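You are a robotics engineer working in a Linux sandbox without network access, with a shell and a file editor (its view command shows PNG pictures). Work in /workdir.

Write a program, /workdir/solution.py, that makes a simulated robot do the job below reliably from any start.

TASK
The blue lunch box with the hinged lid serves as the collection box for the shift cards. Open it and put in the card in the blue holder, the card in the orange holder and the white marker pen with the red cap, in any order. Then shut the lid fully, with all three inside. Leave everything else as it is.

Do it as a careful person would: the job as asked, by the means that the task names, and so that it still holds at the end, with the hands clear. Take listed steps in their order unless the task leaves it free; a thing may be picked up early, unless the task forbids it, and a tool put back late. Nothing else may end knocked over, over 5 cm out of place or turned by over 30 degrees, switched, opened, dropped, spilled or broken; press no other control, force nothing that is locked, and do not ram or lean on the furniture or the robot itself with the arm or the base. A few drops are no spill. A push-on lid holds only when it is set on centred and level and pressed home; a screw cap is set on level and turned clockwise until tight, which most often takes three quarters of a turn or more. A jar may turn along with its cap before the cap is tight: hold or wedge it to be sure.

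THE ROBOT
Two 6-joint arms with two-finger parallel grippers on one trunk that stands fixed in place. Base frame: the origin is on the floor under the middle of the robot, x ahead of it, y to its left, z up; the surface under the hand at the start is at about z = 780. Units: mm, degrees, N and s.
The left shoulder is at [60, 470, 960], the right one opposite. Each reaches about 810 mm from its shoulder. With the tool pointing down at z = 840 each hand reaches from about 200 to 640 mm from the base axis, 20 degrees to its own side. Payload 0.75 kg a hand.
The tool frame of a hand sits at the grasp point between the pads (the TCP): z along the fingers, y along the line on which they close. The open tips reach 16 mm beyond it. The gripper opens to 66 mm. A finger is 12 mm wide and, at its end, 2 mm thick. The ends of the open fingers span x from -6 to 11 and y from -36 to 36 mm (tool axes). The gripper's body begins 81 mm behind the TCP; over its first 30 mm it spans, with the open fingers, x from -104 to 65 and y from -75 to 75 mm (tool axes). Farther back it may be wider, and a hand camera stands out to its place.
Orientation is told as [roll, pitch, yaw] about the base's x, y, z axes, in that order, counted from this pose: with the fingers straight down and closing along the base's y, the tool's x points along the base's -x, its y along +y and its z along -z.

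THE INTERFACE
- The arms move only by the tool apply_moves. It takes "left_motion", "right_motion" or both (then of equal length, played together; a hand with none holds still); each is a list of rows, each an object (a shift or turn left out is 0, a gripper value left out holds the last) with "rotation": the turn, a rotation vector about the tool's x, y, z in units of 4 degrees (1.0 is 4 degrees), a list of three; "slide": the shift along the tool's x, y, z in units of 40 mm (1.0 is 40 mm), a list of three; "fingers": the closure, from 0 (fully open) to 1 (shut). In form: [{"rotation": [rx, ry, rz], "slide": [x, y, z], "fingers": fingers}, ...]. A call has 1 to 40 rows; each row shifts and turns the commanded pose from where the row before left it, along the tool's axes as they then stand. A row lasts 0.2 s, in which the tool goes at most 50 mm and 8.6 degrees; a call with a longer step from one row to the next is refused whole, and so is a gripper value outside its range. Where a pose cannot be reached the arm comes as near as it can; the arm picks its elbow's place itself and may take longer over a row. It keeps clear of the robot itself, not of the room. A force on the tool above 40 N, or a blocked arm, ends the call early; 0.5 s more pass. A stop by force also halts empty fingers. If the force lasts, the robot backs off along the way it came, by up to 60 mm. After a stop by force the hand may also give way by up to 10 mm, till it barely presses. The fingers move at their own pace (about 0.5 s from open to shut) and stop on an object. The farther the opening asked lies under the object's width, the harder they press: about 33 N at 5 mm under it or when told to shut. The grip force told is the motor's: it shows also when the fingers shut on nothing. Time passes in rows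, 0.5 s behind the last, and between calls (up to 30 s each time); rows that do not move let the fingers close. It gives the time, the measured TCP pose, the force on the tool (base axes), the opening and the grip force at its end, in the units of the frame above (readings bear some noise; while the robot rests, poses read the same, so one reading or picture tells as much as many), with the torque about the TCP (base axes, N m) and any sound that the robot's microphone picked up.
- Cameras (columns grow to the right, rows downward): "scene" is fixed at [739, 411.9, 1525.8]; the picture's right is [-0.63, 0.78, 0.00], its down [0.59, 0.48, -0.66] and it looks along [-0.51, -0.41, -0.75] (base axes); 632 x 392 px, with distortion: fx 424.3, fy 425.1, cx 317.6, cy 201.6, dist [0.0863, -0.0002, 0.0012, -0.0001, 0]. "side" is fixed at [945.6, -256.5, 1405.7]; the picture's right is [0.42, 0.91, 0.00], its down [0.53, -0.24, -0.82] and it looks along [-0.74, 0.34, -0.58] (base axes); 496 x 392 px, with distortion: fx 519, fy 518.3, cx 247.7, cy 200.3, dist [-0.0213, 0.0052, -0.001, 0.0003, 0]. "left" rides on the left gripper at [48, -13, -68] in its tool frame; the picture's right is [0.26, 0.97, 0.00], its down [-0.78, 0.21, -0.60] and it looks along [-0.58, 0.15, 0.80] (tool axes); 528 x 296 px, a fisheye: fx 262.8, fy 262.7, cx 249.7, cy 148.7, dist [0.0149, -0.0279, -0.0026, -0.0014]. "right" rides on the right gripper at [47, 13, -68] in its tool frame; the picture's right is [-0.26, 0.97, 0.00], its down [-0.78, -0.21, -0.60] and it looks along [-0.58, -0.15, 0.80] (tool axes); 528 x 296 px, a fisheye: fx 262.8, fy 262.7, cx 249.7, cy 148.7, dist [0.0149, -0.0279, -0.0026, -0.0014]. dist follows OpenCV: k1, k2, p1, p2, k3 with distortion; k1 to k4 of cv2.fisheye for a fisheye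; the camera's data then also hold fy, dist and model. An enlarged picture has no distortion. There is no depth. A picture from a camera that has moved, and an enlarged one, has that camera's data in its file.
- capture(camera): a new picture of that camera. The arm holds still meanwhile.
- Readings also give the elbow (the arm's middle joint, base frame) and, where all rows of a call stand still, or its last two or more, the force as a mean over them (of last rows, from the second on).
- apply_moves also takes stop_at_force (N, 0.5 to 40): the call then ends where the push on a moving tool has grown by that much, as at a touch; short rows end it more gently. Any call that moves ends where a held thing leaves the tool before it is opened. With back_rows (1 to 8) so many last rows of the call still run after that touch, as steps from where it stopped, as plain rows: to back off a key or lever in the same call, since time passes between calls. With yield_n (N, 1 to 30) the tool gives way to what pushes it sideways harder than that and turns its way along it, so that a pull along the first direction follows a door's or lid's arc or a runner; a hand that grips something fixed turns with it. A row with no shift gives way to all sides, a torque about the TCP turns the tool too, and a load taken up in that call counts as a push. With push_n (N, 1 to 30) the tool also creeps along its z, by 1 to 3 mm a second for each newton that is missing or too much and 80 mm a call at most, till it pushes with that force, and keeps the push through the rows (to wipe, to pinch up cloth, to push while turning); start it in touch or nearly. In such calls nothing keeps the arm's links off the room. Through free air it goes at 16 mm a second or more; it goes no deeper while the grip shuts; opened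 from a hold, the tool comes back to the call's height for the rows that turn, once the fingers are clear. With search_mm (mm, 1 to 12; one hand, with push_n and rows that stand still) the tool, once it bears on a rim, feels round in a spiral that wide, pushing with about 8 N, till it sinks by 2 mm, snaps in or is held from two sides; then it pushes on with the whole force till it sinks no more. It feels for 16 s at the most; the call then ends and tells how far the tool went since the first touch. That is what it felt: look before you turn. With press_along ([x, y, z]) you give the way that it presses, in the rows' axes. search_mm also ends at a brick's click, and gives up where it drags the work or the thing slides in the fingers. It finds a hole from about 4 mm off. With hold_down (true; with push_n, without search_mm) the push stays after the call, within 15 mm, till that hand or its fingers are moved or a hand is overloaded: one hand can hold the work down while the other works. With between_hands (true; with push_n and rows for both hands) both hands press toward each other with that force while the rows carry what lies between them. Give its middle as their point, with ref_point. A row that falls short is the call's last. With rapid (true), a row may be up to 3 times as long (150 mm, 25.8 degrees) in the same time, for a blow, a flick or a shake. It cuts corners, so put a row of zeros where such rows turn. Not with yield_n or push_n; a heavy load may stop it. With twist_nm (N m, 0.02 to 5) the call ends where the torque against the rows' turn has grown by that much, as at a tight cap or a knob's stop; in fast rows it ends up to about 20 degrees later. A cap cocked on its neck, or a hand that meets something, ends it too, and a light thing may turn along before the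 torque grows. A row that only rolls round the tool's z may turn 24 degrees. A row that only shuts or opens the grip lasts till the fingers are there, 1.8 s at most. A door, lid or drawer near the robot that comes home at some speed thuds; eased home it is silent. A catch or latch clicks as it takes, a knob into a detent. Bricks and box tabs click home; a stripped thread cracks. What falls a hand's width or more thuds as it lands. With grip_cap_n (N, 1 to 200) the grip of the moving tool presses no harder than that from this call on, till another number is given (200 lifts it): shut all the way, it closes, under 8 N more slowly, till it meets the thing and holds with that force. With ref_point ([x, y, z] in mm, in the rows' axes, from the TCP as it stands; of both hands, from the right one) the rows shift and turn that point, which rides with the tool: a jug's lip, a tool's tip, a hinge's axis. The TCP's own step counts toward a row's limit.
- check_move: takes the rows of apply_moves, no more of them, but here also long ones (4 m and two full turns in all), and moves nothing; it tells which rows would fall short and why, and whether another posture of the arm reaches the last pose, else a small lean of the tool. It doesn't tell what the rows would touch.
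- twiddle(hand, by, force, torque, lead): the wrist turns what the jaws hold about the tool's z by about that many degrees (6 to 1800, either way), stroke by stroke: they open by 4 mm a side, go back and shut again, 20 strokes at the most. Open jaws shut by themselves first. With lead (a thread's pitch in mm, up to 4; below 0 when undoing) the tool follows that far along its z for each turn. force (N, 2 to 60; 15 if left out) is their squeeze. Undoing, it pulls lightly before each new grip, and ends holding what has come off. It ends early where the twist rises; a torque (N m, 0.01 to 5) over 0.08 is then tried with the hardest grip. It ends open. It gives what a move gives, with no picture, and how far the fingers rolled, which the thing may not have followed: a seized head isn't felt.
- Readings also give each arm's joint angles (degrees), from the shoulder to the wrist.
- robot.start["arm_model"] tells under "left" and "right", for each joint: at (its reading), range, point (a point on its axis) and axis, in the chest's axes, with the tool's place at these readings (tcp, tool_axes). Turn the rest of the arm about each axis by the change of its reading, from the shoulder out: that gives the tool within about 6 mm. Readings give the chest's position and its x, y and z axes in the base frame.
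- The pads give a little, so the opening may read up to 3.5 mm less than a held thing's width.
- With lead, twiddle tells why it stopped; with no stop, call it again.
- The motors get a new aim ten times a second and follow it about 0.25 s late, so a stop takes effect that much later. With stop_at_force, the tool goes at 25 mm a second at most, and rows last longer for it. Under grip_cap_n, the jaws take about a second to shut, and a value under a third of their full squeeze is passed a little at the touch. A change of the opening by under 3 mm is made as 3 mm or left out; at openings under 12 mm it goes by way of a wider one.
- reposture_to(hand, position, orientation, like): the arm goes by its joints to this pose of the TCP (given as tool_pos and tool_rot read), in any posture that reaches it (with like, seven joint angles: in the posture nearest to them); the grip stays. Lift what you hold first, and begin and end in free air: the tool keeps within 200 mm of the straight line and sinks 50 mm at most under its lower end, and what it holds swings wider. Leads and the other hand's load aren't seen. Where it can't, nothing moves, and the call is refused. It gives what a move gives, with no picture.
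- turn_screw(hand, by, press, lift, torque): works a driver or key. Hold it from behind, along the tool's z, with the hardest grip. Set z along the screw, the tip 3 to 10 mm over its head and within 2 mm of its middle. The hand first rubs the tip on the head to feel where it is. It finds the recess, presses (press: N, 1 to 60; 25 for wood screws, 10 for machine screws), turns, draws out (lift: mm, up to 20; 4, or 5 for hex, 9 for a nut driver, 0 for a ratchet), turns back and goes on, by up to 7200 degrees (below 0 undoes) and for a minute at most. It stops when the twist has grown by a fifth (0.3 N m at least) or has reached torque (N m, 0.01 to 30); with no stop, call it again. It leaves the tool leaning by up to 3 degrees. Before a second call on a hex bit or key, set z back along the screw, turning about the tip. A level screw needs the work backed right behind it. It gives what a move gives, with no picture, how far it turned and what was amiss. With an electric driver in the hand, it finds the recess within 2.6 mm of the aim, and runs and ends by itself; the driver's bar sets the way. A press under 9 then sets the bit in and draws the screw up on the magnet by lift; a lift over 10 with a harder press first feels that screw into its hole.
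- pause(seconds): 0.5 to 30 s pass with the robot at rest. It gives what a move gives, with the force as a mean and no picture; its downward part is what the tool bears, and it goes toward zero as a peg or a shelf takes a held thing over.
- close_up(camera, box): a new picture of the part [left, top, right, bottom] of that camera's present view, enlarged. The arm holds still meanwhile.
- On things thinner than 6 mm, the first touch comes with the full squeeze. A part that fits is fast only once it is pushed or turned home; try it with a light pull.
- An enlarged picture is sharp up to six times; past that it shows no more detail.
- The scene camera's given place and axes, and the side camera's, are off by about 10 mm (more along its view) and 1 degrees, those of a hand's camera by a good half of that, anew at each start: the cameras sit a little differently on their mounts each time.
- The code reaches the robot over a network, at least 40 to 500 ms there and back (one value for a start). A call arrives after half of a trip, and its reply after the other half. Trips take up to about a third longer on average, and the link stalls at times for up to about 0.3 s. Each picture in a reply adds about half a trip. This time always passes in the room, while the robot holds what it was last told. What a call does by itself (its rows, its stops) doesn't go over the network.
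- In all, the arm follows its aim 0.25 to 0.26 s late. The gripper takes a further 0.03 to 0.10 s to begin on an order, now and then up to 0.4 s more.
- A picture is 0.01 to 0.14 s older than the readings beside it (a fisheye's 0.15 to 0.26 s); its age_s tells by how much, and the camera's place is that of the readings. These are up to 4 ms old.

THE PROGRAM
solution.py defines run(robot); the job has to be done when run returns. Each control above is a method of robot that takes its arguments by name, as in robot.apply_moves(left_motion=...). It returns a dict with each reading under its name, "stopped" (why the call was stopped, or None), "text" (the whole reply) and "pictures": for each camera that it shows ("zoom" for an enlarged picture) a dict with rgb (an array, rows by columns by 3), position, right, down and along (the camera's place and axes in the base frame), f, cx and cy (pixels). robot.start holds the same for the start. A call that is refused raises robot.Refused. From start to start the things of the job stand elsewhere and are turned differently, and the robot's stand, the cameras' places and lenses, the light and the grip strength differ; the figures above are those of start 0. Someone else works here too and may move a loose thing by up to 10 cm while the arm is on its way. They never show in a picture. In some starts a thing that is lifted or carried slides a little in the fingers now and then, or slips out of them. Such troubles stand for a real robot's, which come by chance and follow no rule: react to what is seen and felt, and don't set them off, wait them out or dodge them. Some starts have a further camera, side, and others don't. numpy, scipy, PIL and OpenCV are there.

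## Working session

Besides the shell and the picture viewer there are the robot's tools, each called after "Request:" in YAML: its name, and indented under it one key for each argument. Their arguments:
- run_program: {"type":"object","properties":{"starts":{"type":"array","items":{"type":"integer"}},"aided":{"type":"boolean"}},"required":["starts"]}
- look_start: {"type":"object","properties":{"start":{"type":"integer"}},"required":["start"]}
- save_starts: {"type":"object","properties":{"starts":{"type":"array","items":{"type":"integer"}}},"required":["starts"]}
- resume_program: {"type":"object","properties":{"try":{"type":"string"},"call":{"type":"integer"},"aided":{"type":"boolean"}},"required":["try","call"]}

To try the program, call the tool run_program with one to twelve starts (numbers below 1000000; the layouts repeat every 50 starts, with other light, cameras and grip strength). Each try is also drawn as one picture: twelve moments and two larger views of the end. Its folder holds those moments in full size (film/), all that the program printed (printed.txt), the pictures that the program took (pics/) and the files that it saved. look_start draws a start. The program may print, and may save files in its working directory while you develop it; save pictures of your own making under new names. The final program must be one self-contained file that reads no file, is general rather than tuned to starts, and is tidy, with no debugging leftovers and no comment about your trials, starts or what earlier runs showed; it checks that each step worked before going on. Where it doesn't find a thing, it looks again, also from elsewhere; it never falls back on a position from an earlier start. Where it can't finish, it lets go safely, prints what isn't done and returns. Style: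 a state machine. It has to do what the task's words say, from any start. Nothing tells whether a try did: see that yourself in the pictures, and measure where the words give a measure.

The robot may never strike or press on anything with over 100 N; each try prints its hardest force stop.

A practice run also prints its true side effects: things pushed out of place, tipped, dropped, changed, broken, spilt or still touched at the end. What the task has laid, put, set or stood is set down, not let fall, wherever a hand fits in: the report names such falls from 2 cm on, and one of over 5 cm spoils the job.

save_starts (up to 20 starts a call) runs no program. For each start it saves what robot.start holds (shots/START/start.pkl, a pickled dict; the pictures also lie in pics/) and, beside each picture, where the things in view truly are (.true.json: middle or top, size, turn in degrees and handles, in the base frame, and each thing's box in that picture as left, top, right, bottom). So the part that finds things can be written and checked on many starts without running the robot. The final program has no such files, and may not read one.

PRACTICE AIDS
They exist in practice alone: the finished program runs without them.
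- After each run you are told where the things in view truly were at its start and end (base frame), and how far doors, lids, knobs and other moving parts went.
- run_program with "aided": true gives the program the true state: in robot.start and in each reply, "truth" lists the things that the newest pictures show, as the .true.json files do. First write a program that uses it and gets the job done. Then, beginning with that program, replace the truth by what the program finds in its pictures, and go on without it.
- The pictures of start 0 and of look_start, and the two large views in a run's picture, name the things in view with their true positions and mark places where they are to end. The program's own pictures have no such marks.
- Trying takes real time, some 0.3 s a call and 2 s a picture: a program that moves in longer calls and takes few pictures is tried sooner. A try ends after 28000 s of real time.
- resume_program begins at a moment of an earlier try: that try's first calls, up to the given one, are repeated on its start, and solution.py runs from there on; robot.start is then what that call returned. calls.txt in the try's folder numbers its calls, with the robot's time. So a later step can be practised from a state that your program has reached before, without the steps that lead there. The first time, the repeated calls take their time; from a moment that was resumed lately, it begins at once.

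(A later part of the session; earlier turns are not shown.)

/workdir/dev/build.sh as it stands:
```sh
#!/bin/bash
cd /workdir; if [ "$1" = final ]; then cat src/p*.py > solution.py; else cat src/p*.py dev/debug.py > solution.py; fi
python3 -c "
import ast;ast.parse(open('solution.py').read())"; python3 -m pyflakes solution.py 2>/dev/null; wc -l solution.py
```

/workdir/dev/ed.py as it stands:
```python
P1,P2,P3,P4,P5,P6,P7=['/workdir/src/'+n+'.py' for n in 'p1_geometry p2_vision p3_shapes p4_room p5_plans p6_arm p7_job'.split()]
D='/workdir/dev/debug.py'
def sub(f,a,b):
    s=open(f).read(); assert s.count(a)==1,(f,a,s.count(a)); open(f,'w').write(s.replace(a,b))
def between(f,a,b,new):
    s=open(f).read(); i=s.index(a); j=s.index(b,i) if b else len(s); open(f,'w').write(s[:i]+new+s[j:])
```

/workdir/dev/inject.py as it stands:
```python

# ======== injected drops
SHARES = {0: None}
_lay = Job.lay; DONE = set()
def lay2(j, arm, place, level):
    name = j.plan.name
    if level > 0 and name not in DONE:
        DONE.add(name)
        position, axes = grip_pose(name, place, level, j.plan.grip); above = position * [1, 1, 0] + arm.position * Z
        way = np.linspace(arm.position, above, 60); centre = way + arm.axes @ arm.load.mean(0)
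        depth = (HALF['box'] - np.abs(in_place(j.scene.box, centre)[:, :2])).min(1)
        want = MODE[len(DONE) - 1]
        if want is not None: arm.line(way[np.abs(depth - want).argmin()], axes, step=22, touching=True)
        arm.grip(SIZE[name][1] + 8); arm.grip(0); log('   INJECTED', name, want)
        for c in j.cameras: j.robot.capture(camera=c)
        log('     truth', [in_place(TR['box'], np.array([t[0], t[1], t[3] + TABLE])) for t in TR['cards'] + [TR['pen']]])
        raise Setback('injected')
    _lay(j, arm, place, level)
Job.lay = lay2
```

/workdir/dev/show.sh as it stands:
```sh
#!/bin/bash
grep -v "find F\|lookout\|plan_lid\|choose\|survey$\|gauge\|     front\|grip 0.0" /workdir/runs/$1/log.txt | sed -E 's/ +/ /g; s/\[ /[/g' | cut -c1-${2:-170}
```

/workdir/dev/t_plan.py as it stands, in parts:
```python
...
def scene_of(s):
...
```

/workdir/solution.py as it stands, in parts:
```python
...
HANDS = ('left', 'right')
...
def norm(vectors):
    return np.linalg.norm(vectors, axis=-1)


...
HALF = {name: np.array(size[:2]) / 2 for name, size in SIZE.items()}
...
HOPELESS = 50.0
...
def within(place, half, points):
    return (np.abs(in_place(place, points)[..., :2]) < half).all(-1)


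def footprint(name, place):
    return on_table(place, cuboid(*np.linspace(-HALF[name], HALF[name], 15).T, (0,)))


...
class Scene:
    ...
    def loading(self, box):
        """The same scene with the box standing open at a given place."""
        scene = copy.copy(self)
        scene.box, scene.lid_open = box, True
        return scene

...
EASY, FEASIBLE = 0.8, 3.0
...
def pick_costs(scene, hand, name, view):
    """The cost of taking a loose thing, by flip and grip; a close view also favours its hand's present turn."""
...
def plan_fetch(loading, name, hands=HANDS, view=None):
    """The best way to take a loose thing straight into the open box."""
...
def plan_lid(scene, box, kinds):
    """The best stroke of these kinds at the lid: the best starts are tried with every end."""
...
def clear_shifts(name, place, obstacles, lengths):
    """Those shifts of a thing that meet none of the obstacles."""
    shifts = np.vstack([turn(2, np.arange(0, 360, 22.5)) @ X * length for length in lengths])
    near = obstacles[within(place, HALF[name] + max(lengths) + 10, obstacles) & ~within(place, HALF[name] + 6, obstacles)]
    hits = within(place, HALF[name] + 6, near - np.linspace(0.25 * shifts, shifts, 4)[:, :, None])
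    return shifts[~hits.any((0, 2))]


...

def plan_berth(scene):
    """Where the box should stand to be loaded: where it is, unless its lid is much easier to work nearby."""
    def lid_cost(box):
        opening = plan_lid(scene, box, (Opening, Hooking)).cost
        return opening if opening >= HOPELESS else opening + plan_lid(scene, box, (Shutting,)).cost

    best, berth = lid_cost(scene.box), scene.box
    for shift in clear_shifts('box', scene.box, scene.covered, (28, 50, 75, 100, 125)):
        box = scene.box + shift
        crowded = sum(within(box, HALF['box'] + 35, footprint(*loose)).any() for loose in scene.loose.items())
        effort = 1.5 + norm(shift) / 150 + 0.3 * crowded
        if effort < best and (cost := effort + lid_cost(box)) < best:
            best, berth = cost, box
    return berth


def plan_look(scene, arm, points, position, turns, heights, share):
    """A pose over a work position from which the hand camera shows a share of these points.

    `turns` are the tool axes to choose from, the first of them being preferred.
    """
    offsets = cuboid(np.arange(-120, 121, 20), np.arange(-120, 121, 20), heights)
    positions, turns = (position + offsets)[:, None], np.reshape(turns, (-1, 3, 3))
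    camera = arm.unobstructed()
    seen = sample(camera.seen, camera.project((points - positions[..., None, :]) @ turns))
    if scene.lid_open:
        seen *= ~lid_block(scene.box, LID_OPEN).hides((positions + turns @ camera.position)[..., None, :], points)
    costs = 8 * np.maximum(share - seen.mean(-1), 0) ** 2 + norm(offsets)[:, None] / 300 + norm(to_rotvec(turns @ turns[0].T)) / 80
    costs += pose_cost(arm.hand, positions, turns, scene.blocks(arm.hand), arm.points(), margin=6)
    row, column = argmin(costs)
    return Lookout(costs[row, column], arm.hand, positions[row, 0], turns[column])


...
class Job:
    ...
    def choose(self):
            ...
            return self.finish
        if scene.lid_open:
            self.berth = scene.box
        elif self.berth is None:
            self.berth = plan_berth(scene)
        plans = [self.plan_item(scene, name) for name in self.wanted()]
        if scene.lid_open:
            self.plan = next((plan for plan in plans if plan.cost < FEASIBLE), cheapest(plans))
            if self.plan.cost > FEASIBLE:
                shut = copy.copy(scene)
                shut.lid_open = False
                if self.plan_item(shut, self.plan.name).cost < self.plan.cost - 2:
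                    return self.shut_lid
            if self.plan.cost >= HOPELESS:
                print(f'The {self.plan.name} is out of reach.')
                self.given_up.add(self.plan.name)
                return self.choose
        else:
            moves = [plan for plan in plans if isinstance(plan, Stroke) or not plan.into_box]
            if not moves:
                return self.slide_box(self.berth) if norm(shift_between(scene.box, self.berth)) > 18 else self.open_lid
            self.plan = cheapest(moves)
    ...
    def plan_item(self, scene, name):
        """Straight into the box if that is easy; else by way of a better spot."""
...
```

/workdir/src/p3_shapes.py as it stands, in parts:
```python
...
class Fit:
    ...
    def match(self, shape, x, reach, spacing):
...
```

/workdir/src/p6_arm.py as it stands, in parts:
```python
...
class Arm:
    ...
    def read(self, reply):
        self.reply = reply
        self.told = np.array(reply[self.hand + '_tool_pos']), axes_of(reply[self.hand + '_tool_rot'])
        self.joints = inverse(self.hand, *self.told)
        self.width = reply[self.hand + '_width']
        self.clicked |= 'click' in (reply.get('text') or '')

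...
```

```bash
cd /workdir; cat > tmp/e.py <<'E'
import sys; sys.path.insert(0,'/workdir/dev')
from ed import *
between(P5,"def plan_berth(","def plan_look(",'''def plan_berth(scene):
    """Where the box should stand to be loaded: where it is, unless the work is much easier nearby."""
    def lid_cost(box):
        opening = plan_lid(scene, box, (Opening, Hooking)).cost
        return opening if opening >= HOPELESS else opening + plan_lid(scene, box, (Shutting,)).cost

    def pen_cost(box):
        """Unlike a card, the pen can't be slid away from the box's wall."""
        if 'pen' not in scene.loose:
            return 0
        now, later = (min(pick_costs(state, hand, 'pen', None).min() for hand in HANDS) for state in (scene, scene.loading(box)))
        return np.clip(min(now, later) - 2, 0, 8)

    best, berth = lid_cost(scene.box) + pen_cost(scene.box), scene.box
    for shift in clear_shifts('box', scene.box, scene.covered, (28, 50, 75, 100, 125)):
        box = scene.box + shift
        crowded = sum(within(box, HALF['box'] + 35, footprint(*loose)).any() for loose in scene.loose.items())
        effort = 1.5 + norm(shift) / 150 + 0.3 * crowded + pen_cost(box)
        if effort < best and (cost := effort + lid_cost(box)) < best:
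            best, berth = cost, box
    return berth


''')
sub(P7,'''            if self.plan.cost > FEASIBLE:
                shut = copy.copy(scene)
                shut.lid_open = False
                if self.plan_item(shut, self.plan.name).cost < self.plan.cost - 2:
                    return self.shut_lid
''','''            if self.plan.cost > FEASIBLE and self.counts['shut_lid'] < 2:
                shut = copy.copy(scene)
                shut.lid_open = False
                if self.plan.cost > 2 * FEASIBLE or self.plan_item(shut, self.plan.name).cost < self.plan.cost - 2:
                    return self.shut_lid
''')
E
python3 tmp/e.py; cat > dev/t_pen.py <<'E'
from t_plan import *
np.set_printoptions(precision=0,suppress=True)
sc=scene_of(35); sc.box=np.array([401,-11,-179.]); 
for x in (325,318,310,302,294):
    sc.loose={'pen':np.array([x,-6,-87.])}; t=time.time()
    f=plan_fetch(sc.loading(sc.box),'pen'); b=plan_berth(sc); g=plan_fetch(sc.loading(b),'pen')
    print(x,'%.1f'%f.cost,f.grip,b-sc.box,'%.1f'%g.cost,'%.0fs'%(time.time()-t))
E
cd dev; python3 t_pen.py; cd ..; dev/build.sh; cat dev/inject.py >> solution.py; echo "MODE = [-8, 6, -3]" >> solution.py
```

```text
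325 9.2 [ 0.  0. 30.] [ 11. -26.   0.] 2.4 13s
318 3.9 [-15.   0.  30.] [0. 0. 0.] 3.9 3s
310 1.4 [  0.   0. -20.] [0. 0. 0.] 1.4 3s
302 0.3 [  0.   0. -20.] [0. 0. 0.] 0.3 3s
294 0.1 [  0.   0. -10.] [0. 0. 0.] 0.1 4s
1983 solution.py
```

Request:
run_program:
  starts: [85,64,72,88]
  aided: true

```text
start 85: the program crashed; ended at 563 s after 217 calls; force stops 0; side effects: marker pen was let fall 3 cm into its place; picture: runs/027_start85/film.png
truly, at the start (base frame, mm): second lunch box lid middle [395.0, -9.0, 847.0], turned to -0.0 degrees (shut 0.0, open 105.0); shift card holder middle [450.0, 168.0, 783.0], turned 68.0 degrees; shift card holder middle [385.0, -182.0, 783.0], turned -133.0 degrees; marker pen middle [248.0, -8.0, 789.0], turned -57.0 degrees; height gauge plunger middle [600.0, -210.0, 1004.0], slid to -0.0 (shut 0.0, open 60.0); height gauge set key middle [600.0, -181.0, 977.0], slid to -0.0 (shut 0.0, open 5.0); lunch box middle [398.0, -9.0, 801.0], turned -91.0 degrees; steel hob knob middle [299.0, -292.0, 792.0], turned 176.0 degrees; steel hob knob middle [351.0, -291.0, 792.0], turned -180.0 degrees; steel hob knob middle [398.0, -292.0, 792.0], turned -177.0 degrees; 20 mm gauge block middle [465.0, -250.0, 790.0], turned -176.0 degrees; drilled valve casting middle [518.0, -38.0, 792.0], turned -180.0 degrees; drilled valve casting middle [593.0, -39.0, 792.0], turned -180.0 degrees; cotton rag middle [438.0, -452.0, 781.0], its own corners [[571.0, -363.0, 781.0], [315.0, -359.0, 782.0], [307.0, -531.0, 781.0], [564.0, -536.0, 781.0]], 100% lying open
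truly, at the end (base frame, mm): second lunch box lid middle [401.0, -13.0, 847.0], turned to -0.0 degrees (shut 0.0, open 105.0); shift card holder middle [393.0, 16.0, 787.0], turned -179.0 degrees; lunch box top [404.0, -13.0, 784.0], turned -89.0 degrees; shift card holder middle [396.0, -66.0, 787.0], turned -89.0 degrees; marker pen middle [329.0, -8.0, 789.0], turned -91.0 degrees; steel hob knob middle [299.0, -292.0, 792.0], turned 176.0 degrees; steel hob knob middle [351.0, -291.0, 792.0], turned -180.0 degrees; steel hob knob middle [398.0, -292.0, 792.0], turned -177.0 degrees; 20 mm gauge block middle [465.0, -250.0, 790.0], turned -176.0 degrees; cotton rag middle [438.0, -452.0, 781.0], its own corners [[571.0, -363.0, 781.0], [315.0, -359.0, 782.0], [307.0, -531.0, 781.0], [564.0, -536.0, 781.0]], 100% lying open; height gauge plunger middle [600.0, -210.0, 1004.0], slid to -0.0 (shut 0.0, open 60.0); lunch box middle [404.0, -13.0, 801.0], turned -89.0 degrees; height gauge set key middle [600.0, -181.0, 977.0], slid to -0.0 (shut 0.0, open 5.0)
truly, parts that move: second lunch box lid turns from 0 (shut) to 105 (open) degrees: -0 at the start, -0 to 105 on the way, -0 at the end; height gauge plunger slides from 0 (shut) to 60 (open) mm: -0 at the start, -0 to -0 on the way, -0 at the end; height gauge set key slides from 0 (shut) to 5 (open) mm: -0 at the start, -0 to -0 on the way, -0 at the end; main bench right drawer slides from 0 (shut) to 320 (open) mm: 0 at the start, 0 to 0 on the way, 0 at the end
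Setback in pick: the blue card is not in the fingers
Setback in stow: injected
Setback in stow: injected
Setback in stow: injected
Traceback (most recent call last):
  File "solution.py", line 1983, in run
    j = Job(Spy(robot)); j.run(); pickle.dump(DUMP, open('dump.pkl', 'wb')); print({k: v for k, v in j.counts.items() if k not in ('survey', 'choose', 'find_box', 'finish')}, '%.0fs' % (time.time() - T0))
                         ~~~~~^^
  File "solution.py", line 1374, in run
    state = state()
  File "solution.py", line 1973, in new
    try: r = old(j)
             ~~~^^^
  File "solution.py", line 1916, in new
    r = old(*a, **k); after(r, *a, **k); return r
  File "solution.py", line 1737, in pick
    arm, handling = self.arms[self.plan.hand], HANDLING[name]
                    ~~~~~~~~~^^^^^^^^^^^^^^^^
KeyError: None

start 64: the program crashed; ended at 936 s after 334 calls; force stops 0; side effects: none; picture: runs/027_start64/film.png
truly, at the start (base frame, mm): second lunch box lid middle [474.0, 16.0, 847.0], turned to -0.0 degrees (shut 0.0, open 105.0); shift card holder middle [650.0, 153.0, 783.0], turned -63.0 degrees; shift card holder middle [460.0, -174.0, 783.0], turned 76.0 degrees; marker pen middle [320.0, -121.0, 789.0], turned -6.0 degrees; height gauge set key middle [600.0, -231.0, 977.0], slid to -0.0 (shut 0.0, open 5.0); height gauge plunger middle [600.0, -260.0, 1004.0], slid to -0.0 (shut 0.0, open 60.0); steel hob knob middle [299.0, -342.0, 792.0], turned 176.0 degrees; steel hob knob middle [351.0, -341.0, 792.0], turned -180.0 degrees; steel hob knob middle [398.0, -342.0, 792.0], turned -177.0 degrees; 20 mm gauge block middle [465.0, -300.0, 790.0], turned -176.0 degrees; lunch box middle [477.0, 16.0, 801.0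], turned -87.0 degrees; drilled valve casting middle [643.0, -88.0, 792.0], turned 180.0 degrees
truly, at the end (base frame, mm): second lunch box lid middle [485.0, 16.0, 856.0], turned to 7.1 degrees (shut 0.0, open 105.0); shift card holder middle [481.0, 40.0, 787.0], turned -26.0 degrees; lunch box top [484.0, 16.0, 784.0], turned -86.0 degrees; shift card holder middle [481.0, -84.0, 826.0], turned -161.0 degrees; marker pen middle [470.0, 14.0, 799.0], turned -86.0 degrees; steel hob knob middle [299.0, -342.0, 792.0], turned 176.0 degrees; steel hob knob middle [351.0, -341.0, 792.0], turned -180.0 degrees; steel hob knob middle [398.0, -342.0, 792.0], turned -177.0 degrees; 20 mm gauge block middle [465.0, -300.0, 790.0], turned -176.0 degrees; height gauge plunger middle [600.0, -260.0, 1004.0], slid to -0.0 (shut 0.0, open 60.0); height gauge set key middle [600.0, -231.0, 977.0], slid to -0.0 (shut 0.0, open 5.0)
truly, parts that move: second lunch box lid turns from 0 (shut) to 105 (open) degrees: -0 at the start, -0 to 105 on the way, 7.1 at the end; height gauge set key slides from 0 (shut) to 5 (open) mm: -0 at the start, -0 to -0 on the way, -0 at the end; height gauge plunger slides from 0 (shut) to 60 (open) mm: -0 at the start, -0 to -0 on the way, -0 at the end; main bench right drawer slides from 0 (shut) to 320 (open) mm: 0 at the start, 0 to 0 on the way, 0 at the end
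Setback in stow: injected
Setback in stow: injected
Setback in pick: the orange card is not where it was
Setback in pick: the orange card is not where it was
Setback in stow: injected
Setback in pick: the orange card is not where it was
Traceback (most recent call last):
  File "solution.py", line 1983, in run
    j = Job(Spy(robot)); j.run(); pickle.dump(DUMP, open('dump.pkl', 'wb')); print({k: v for k, v in j.counts.items() if k not in ('survey', 'choose', 'find_box', 'finish')}, '%.0fs' % (time.time() - T0))
                         ~~~~~^^
  File "solution.py", line 1374, in run
    state = state()
  File "solution.py", line 1973, in new
    try: r = old(j)
             ~~~^^^
  File "solution.py", line 1916, in new
    r = old(*a, **k); after(r, *a, **k); return r
  File "solution.py", line 1737, in pick
    arm, handling = self.arms[self.plan.hand], HANDLING[name]
                    ~~~~~~~~~^^^^^^^^^^^^^^^^
KeyError: None

start 72: the program ran to its end; ended at 734 s after 279 calls; force stops 0; side effects: none; picture: runs/027_start72/film.png
truly, at the start (base frame, mm): second lunch box lid middle [487.0, 51.0, 847.0], turned to -0.0 degrees (shut 0.0, open 105.0); shift card holder middle [473.0, 218.0, 783.0], turned 163.0 degrees; shift card holder middle [346.0, -98.0, 783.0], turned -137.0 degrees; marker pen middle [321.0, 34.0, 789.0], turned 107.0 degrees; lunch box middle [490.0, 51.0, 801.0], turned -90.0 degrees; steel hob knob middle [349.0, -292.0, 792.0], turned 176.0 degrees; steel hob knob middle [401.0, -291.0, 792.0], turned -180.0 degrees; steel hob knob middle [448.0, -292.0, 792.0], turned -177.0 degrees; height gauge set key middle [650.0, -181.0, 977.0], slid to -0.0 (shut 0.0, open 5.0); height gauge plunger middle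 [650.0, -210.0, 1004.0], slid to -0.0 (shut 0.0, open 60.0); 20 mm gauge block middle [515.0, -250.0, 790.0], turned -176.0 degrees; drilled valve casting middle [607.0, 2.0, 792.0], turned 180.0 degrees
truly, at the end (base frame, mm): second lunch box lid middle [497.0, 49.0, 847.0], turned to -0.0 degrees (shut 0.0, open 105.0); shift card holder middle [494.0, 186.0, 783.0], turned -180.0 degrees; lunch box top [499.0, 49.0, 784.0], turned -90.0 degrees; shift card holder middle [483.0, 49.0, 787.0], turned -180.0 degrees; marker pen middle [510.0, 51.0, 799.0], turned 92.0 degrees; steel hob knob middle [349.0, -292.0, 792.0], turned 176.0 degrees; steel hob knob middle [401.0, -291.0, 792.0], turned -180.0 degrees; steel hob knob middle [448.0, -292.0, 792.0], turned -177.0 degrees; 20 mm gauge block middle [515.0, -250.0, 790.0], turned -176.0 degrees
truly, parts that move: second lunch box lid turns from 0 (shut) to 105 (open) degrees: -0 at the start, -0 to 105 on the way, -0 at the end; height gauge set key slides from 0 (shut) to 5 (open) mm: -0 at the start, -0 to -0 on the way, -0 at the end; height gauge plunger slides from 0 (shut) to 60 (open) mm: -0 at the start, -0 to -0 on the way, -0 at the end; main bench right drawer slides from 0 (shut) to 320 (open) mm: 0 at the start, 0 to 0 on the way, 0 at the end
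Setback in stow: injected
Setback in stow: injected
Setback in stow: injected
Not done: the blue card is not in the box.
{'pick': 5, 'set_down': 1, ('moved', 'orange card'): 1, 'open_lid': 1, 'aim': 4, 'stow': 4, 'recover': 3, 'search': 2, ('not found', 'blue card'): 2, 'shut_lid': 1} 686s

start 88: the program ran to its end; ended at 535 s after 231 calls; force stops 0; side effects: none; picture: runs/027_start88/film.png
truly, at the start (base frame, mm): second lunch box lid middle [450.0, 9.0, 847.0], turned to -0.0 degrees (shut 0.0, open 105.0); shift card holder middle [338.0, 199.0, 783.0], turned 81.0 degrees; shift card holder middle [285.0, -143.0, 783.0], turned -13.0 degrees; marker pen middle [270.0, 55.0, 789.0], turned 0.0 degrees; lunch box middle [453.0, 10.0, 801.0], turned -79.0 degrees; height gauge plunger middle [600.0, -210.0, 1004.0], slid to -0.0 (shut 0.0, open 60.0); height gauge set key middle [600.0, -181.0, 977.0], slid to -0.0 (shut 0.0, open 5.0); steel hob knob middle [299.0, -292.0, 792.0], turned 176.0 degrees; steel hob knob middle [351.0, -291.0, 792.0], turned -180.0 degrees; steel hob knob middle [398.0, -292.0, 792.0], turned -177.0 degrees; 20 mm gauge block middle [465.0, -250.0, 790.0], turned -176.0 degrees
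truly, at the end (base frame, mm): second lunch box lid middle [466.0, 13.0, 847.0], turned to -0.0 degrees (shut 0.0, open 105.0); shift card holder middle [459.0, 36.0, 787.0], turned -3.0 degrees; shift card holder middle [469.0, -19.0, 791.0], turned -165.0 degrees; marker pen middle [460.0, -15.0, 803.0], turned 101.0 degrees; steel hob knob middle [299.0, -292.0, 792.0], turned 176.0 degrees; steel hob knob middle [351.0, -291.0, 792.0], turned -180.0 degrees; steel hob knob middle [398.0, -292.0, 792.0], turned -177.0 degrees; 20 mm gauge block middle [465.0, -250.0, 790.0], turned -176.0 degrees; cotton rag middle [438.0, -452.0, 781.0], its own corners [[571.0, -363.0, 781.0], [315.0, -359.0, 782.0], [307.0, -531.0, 781.0], [564.0, -536.0, 781.0]], 100% lying open; height gauge plunger middle [600.0, -210.0, 1004.0], slid to -0.0 (shut 0.0, open 60.0); height gauge set key middle [600.0, -181.0, 977.0], slid to -0.0 (shut 0.0, open 5.0)
truly, parts that move: second lunch box lid turns from 0 (shut) to 105 (open) degrees: -0 at the start, -0 to 105 on the way, -0 at the end; height gauge plunger slides from 0 (shut) to 60 (open) mm: -0 at the start, -0 to -0 on the way, -0 at the end; height gauge set key slides from 0 (shut) to 5 (open) mm: -0 at the start, -0 to -0 on the way, -0 at the end; main bench right drawer slides from 0 (shut) to 320 (open) mm: 0 at the start, 0 to 0 on the way, 0 at the end
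Setback in stow: injected
Setback in stow: injected
Setback in stow: injected
Done: both cards and the pen are in the shut box.
{'open_lid': 1, 'aim': 5, 'pick': 5, 'stow': 5, 'recover': 3, 'drag': 1, ('moved', 'blue card'): 1, 'shut_lid': 1} 526s
```

```bash
cd /workdir; for s in 85 64 72 88; do grep -A1 INJECTED runs/027_start$s/log.txt | sed -E 's/ +/ /g; s/array//g' | grep -v '^--' | paste - - | cut -c1-170; done; python3 - <<'E'
import glob,re,cv2,numpy as np,json
ims=[]
for s in (85,64,72,88):
    d='/workdir/runs/027_start%d/'%s; L=open(d+'log.txt').read().split('\n')
    ns=[int(re.match(r'\[(\d+)',L[i+3])[1]) for i,l in enumerate(L) if 'INJECTED' in l]
    nxt=[]
    for i,l in enumerate(L):
        if 'INJECTED' in l: nxt.append(next(int(re.match(r'\[(\d+)',m)[1]) for m in L[i:] if re.match(r'\[\d+ \d+s\] (choose|search)',m)))
    calls=[l.split() for l in open(d+'calls.txt') if l[0].isdigit()]
    for cam in ('scene','side'):
      files=sorted(glob.glob(d+'pics/*_%s.png'%cam)); caps=[int(c[0]) for c in calls if c[3]=='capture']
      allf=sorted(f for f in glob.glob(d+'pics/*.png') if '/000_' not in f and 'zoom' not in f)
      row=[]
      for n in nxt:
        f=[f for f,c in zip(allf,caps) if c<=n and cam in f.split('/')[-1]][-1]
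        im=cv2.imread(f); b=(im[...,0].astype(int)-im[...,1]>35).astype(np.uint8); k,lab,st,ce=cv2.connectedComponentsWithStats(b); c=ce[1+st[1:,4].argmax()].astype(int)
        im=cv2.copyMakeBorder(im,100,100,100,100,0)[c[1]+15:c[1]+175,c[0]:c[0]+200]; row.append(cv2.resize(im,None,fx=1.6,fy=1.6,interpolation=cv2.INTER_CUBIC))
      ims.append(np.hstack(row))
cv2.imwrite('/workdir/tmp/m.png',np.vstack([np.hstack(ims[i:i+2]) for i in range(0,8,2)]))
E
```

```text
 INJECTED blue card -8	 truth [([ 6., -154., 3.]), ([ 21., 172., 3.]), ([158., -2., 9.])]
 INJECTED orange card 6	 truth [([ 11., -29., 7.]), ([ 8., 65., 27.]), ([158., -4., 9.])]
 INJECTED pen -3	 truth [([ 11., -29., 7.]), ([ 8., 65., 27.]), ([77., -4., 9.])]
 INJECTED blue card -8	 truth [([ 7.7, -133.8, 3. ]), ([ 42. , 184.5, 3. ]), ([177.9, 121.9, 9. ])]
 INJECTED orange card 6	 truth [([ 1.3, -24.1, 7. ]), ([ 9.9, 98.6, 46. ]), ([177.9, 121.9, 9. ])]
 INJECTED pen -3	 truth [([ 1.3, -24.1, 7. ]), ([ 9.9, 98.6, 46. ]), ([127.6, 4.1, 10. ])]
 INJECTED blue card -8	 truth [([ 6.8, -121.8, 24. ]), ([175.3, 131.5, 3. ]), ([178.1, 13.5, 9. ])]
 INJECTED orange card 6	 truth [([ 6.8, -121.8, 24. ]), ([29., 0., 27.]), ([178.1, 13.5, 9. ])]
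 INJECTED pen -3	 truth [([ 6.8, -121.8, 24. ]), ([16. , 0.1, 7. ]), ([ 83.7, -28.5, 9. ])]
 INJECTED blue card -8	 truth [([ -9.8, -133.8, 3. ]), ([204.6, 112.7, 3. ]), ([177.8, -84. , 9. ])]
 INJECTED orange card 6	 truth [([ 1.5, -23.7, 7. ]), ([ 2.8, 30.2, 11. ]), ([178.2, -82.1, 9. ])]
 INJECTED pen -3	 truth [([ 4.6, -23.4, 7. ]), ([ 5.9, 30.5, 11. ]), ([88.5, 0.6, 10. ])]
```

View /workdir/tmp/m.png

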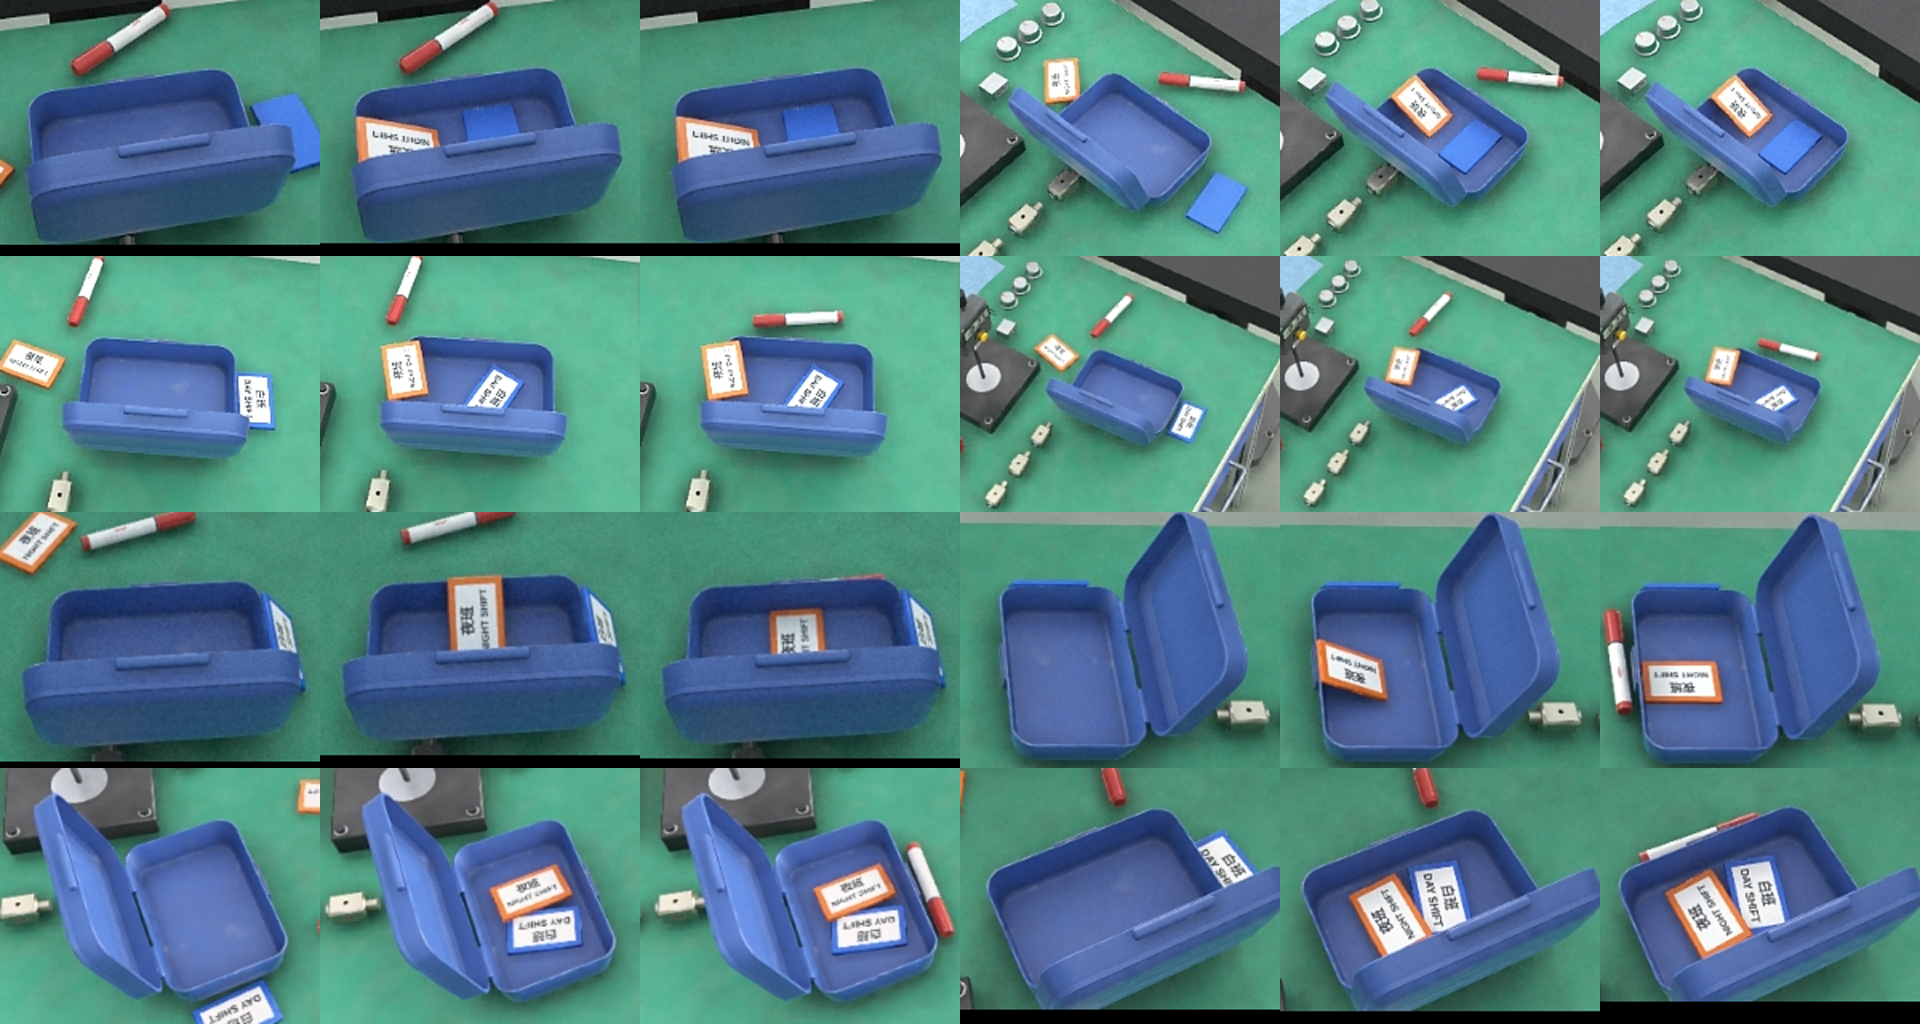

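```bash
cd /workdir; sed -E 's/ +/ /g; s/\[ /[/g' runs/027_start64/log.txt | grep -v "lookout\|plan_lid\|line \|GATE\|transport" | cut -c1-130 | awk '/INJECTED orange/{f=1} f' | grep -v "find F.* \(open\|pen\|blue card\)" | head -24;  sed -E 's/ +/ /g; s/\[ /[/g' runs/027_start64/log.txt | cut -c1-130 | tail -22; echo; echo "shuts / clicks"; for d in runs/02[4-7]_*; do echo -n "$(grep -c '\] shut_lid' $d/log.txt)/$(grep -c 'click.*lid -\?0.0' $d/log.txt) "; done; echo; grep -h heard runs/02[4-7]_*/log.txt | sed -E 's/.*\[/[/; s/lid.*//' | sort | uniq -c
```

```text
 INJECTED orange card 6
 truth [array([1.3, -24.1, 7. ]), array([9.9, 98.6, 46. ]), array([177.9, 121.9, 9. ])]
 EXC Setback('injected')
[148 374s] recover
[152 377s] survey
 find F632 shut 260 (sc 0.49 sup 0.33, ([498.2, 21.1, 182.8]), err, ([9.2, 8. , -1.2]), x, ([0., -0., -0.]))
 find F496 shut 260 (sc 0.44 sup 0.55, ([497.7, 6.9, 183. ]), err, ([8.7, -6.1, -1. ]), x, ([0., -0., -0.]))
 find F632 orange card 460 None
 find F632 orange card back 160 (sc 0.27 sup 0.93, ([458. , -104.3, 18.4]), err, ([-28. , -18.3, -0.6]), x, ([-0., -0., 0.]))
 find F496 orange card 460 None
 find F496 orange card back 160 (sc 0.24 sup 0.93, ([458.7, -114.2, 17.9]), err, ([-27.3, -28.2, -1.1]), x, ([-0., 0., 0.]))
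 inside 0.23 [476.5 -77.7 97.5] [-9.5 8.3 78.5]
 inside 0.23 [476.5 -77.7 112.5] [-9.5 8.3 -86.5]
 inside 0.14 [476.5 -77.7 97.5] [-9.5 8.3 78.5]
 inside 0.22 [476.5 -77.7 165. ] [-9.5 8.3 -34. ]
 = open 105.0 box [488.5 6.3 183.4] [-0.5 -6.7 -0.6] home [473. 7.8 2.5] front 0.94 {'p': [318.0, -126.0, 352.0]} ['blue card']
[157 393s] search
 find H orange card 460 (sc 0.32 sup 0.57, ([513.5, -138.2, 25.3]), err, ([27.5, -52.2, 6.3]), x, ([0.7, 2.9, -1.1]))
 find H orange card back 160 None
[161 402s] survey
 find F632 shut 260 (sc 0.49 sup 0.33, ([498.2, 21.2, 182.8]), err, ([9.2, 8.1, -1.2]), x, ([0., -0., -0.]))
 find F496 shut 260 (sc 0.44 sup 0.61, ([497.7, 6.9, 183. ]), err, ([8.7, -6.1, -1. ]), x, ([0., -0., -0.]))
 find F632 orange card 130 None
 find F632 orange card back 130 (sc 0.27 sup 0.93, ([457.9, -104.3, 18.5]), err, ([-28.1, -18.3, -0.5]), x, ([-0., 0., 0.]))
 plan_lid Shutting left 0.7 66.0
 lookout left 0.5 [-80. 120. 40.]
 sight box (sup 0.74, err, ([4.1, -0.7, -0.6]), dev, ([0.9, 1. , 0.3, 0.4, 0.3, 1.2])) twist [0.7 0.3 0.7] lift -3.3
 GATE moved False
 line left off [-1.5 -2.4 7.5] F [2.3, -1.9, 7.4] w 65.9
 line left off [-2.3 -1.3 2.7] F [10.0, -11.3, -5.0] w 65.6
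 played box reached [-1.5 -2.4 7.5] lid 7.1 box [484. 15.7 -176.6]
[331 839s] survey
 find F632 shut 260 (sc 0.62 sup 0.66, ([479.7, 8.4, 183. ]), err, ([-4.3, -7.4, -0.5]), x, ([-0., -0., -0.]))
 find F496 shut 260 (sc 0.51 sup 0.77, ([476.4, 6.9, 180.2]), err, ([-7.6, -8.8, -3.2]), x, ([0., -0., -0.]))
 find F632 open 260 (sc 0.65 sup 0.46, ([460.9, 8.4, 182.9]), err, ([-23.1, -7.4, -0.5]), x, ([0., -0., -0.]))
 find F496 open 260 (sc 0.57 sup 0.46, ([471.1, 8.2, 183.1]), err, ([-12.9, -7.6, -0.4]), x, ([0., -0., -0.]))
 find F632 orange card 130 None
 find F632 orange card back 130 (sc 0.23 sup 0.00, ([656. , -236.6, 90. ]), err, ([175. , -152.6, 71. ]), x, ([0., 0., 0.]))
 find F496 orange card 130 None
 find F496 orange card back 130 (sc 0.23 sup 0.00, ([659. , -236.6, 90. ]), err, ([178. , -152.6, 71. ]), x, ([0., 0., 0.]))
 = shut 7.1 box [477.8 7.5 181.4] [-6.2 -8.2 -2. ] home [473. 7.8 2.5] front 0.94 {'o': [602.0, -189.0, 106.0]} ['blue card', 'pen
[334 851s] choose
 plan_lid Opening left 0.1 0.0
 plan_lid Shutting left 0.7 66.0
[334 854s] pick orange card None 50.0 None None
 EXC KeyError(None)

shuts / clicks
1/1 1/1 0/0 1/1 1/1 1/1 1/1 1/1 1/1 1/1 1/1 1/1 1/1 1/1 1/1 1/1 1/1 1/1 1/1 1/1 1/1 1/1 1/0 1/1 1/1 1/1 
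     24 ['heard: click'] 
```

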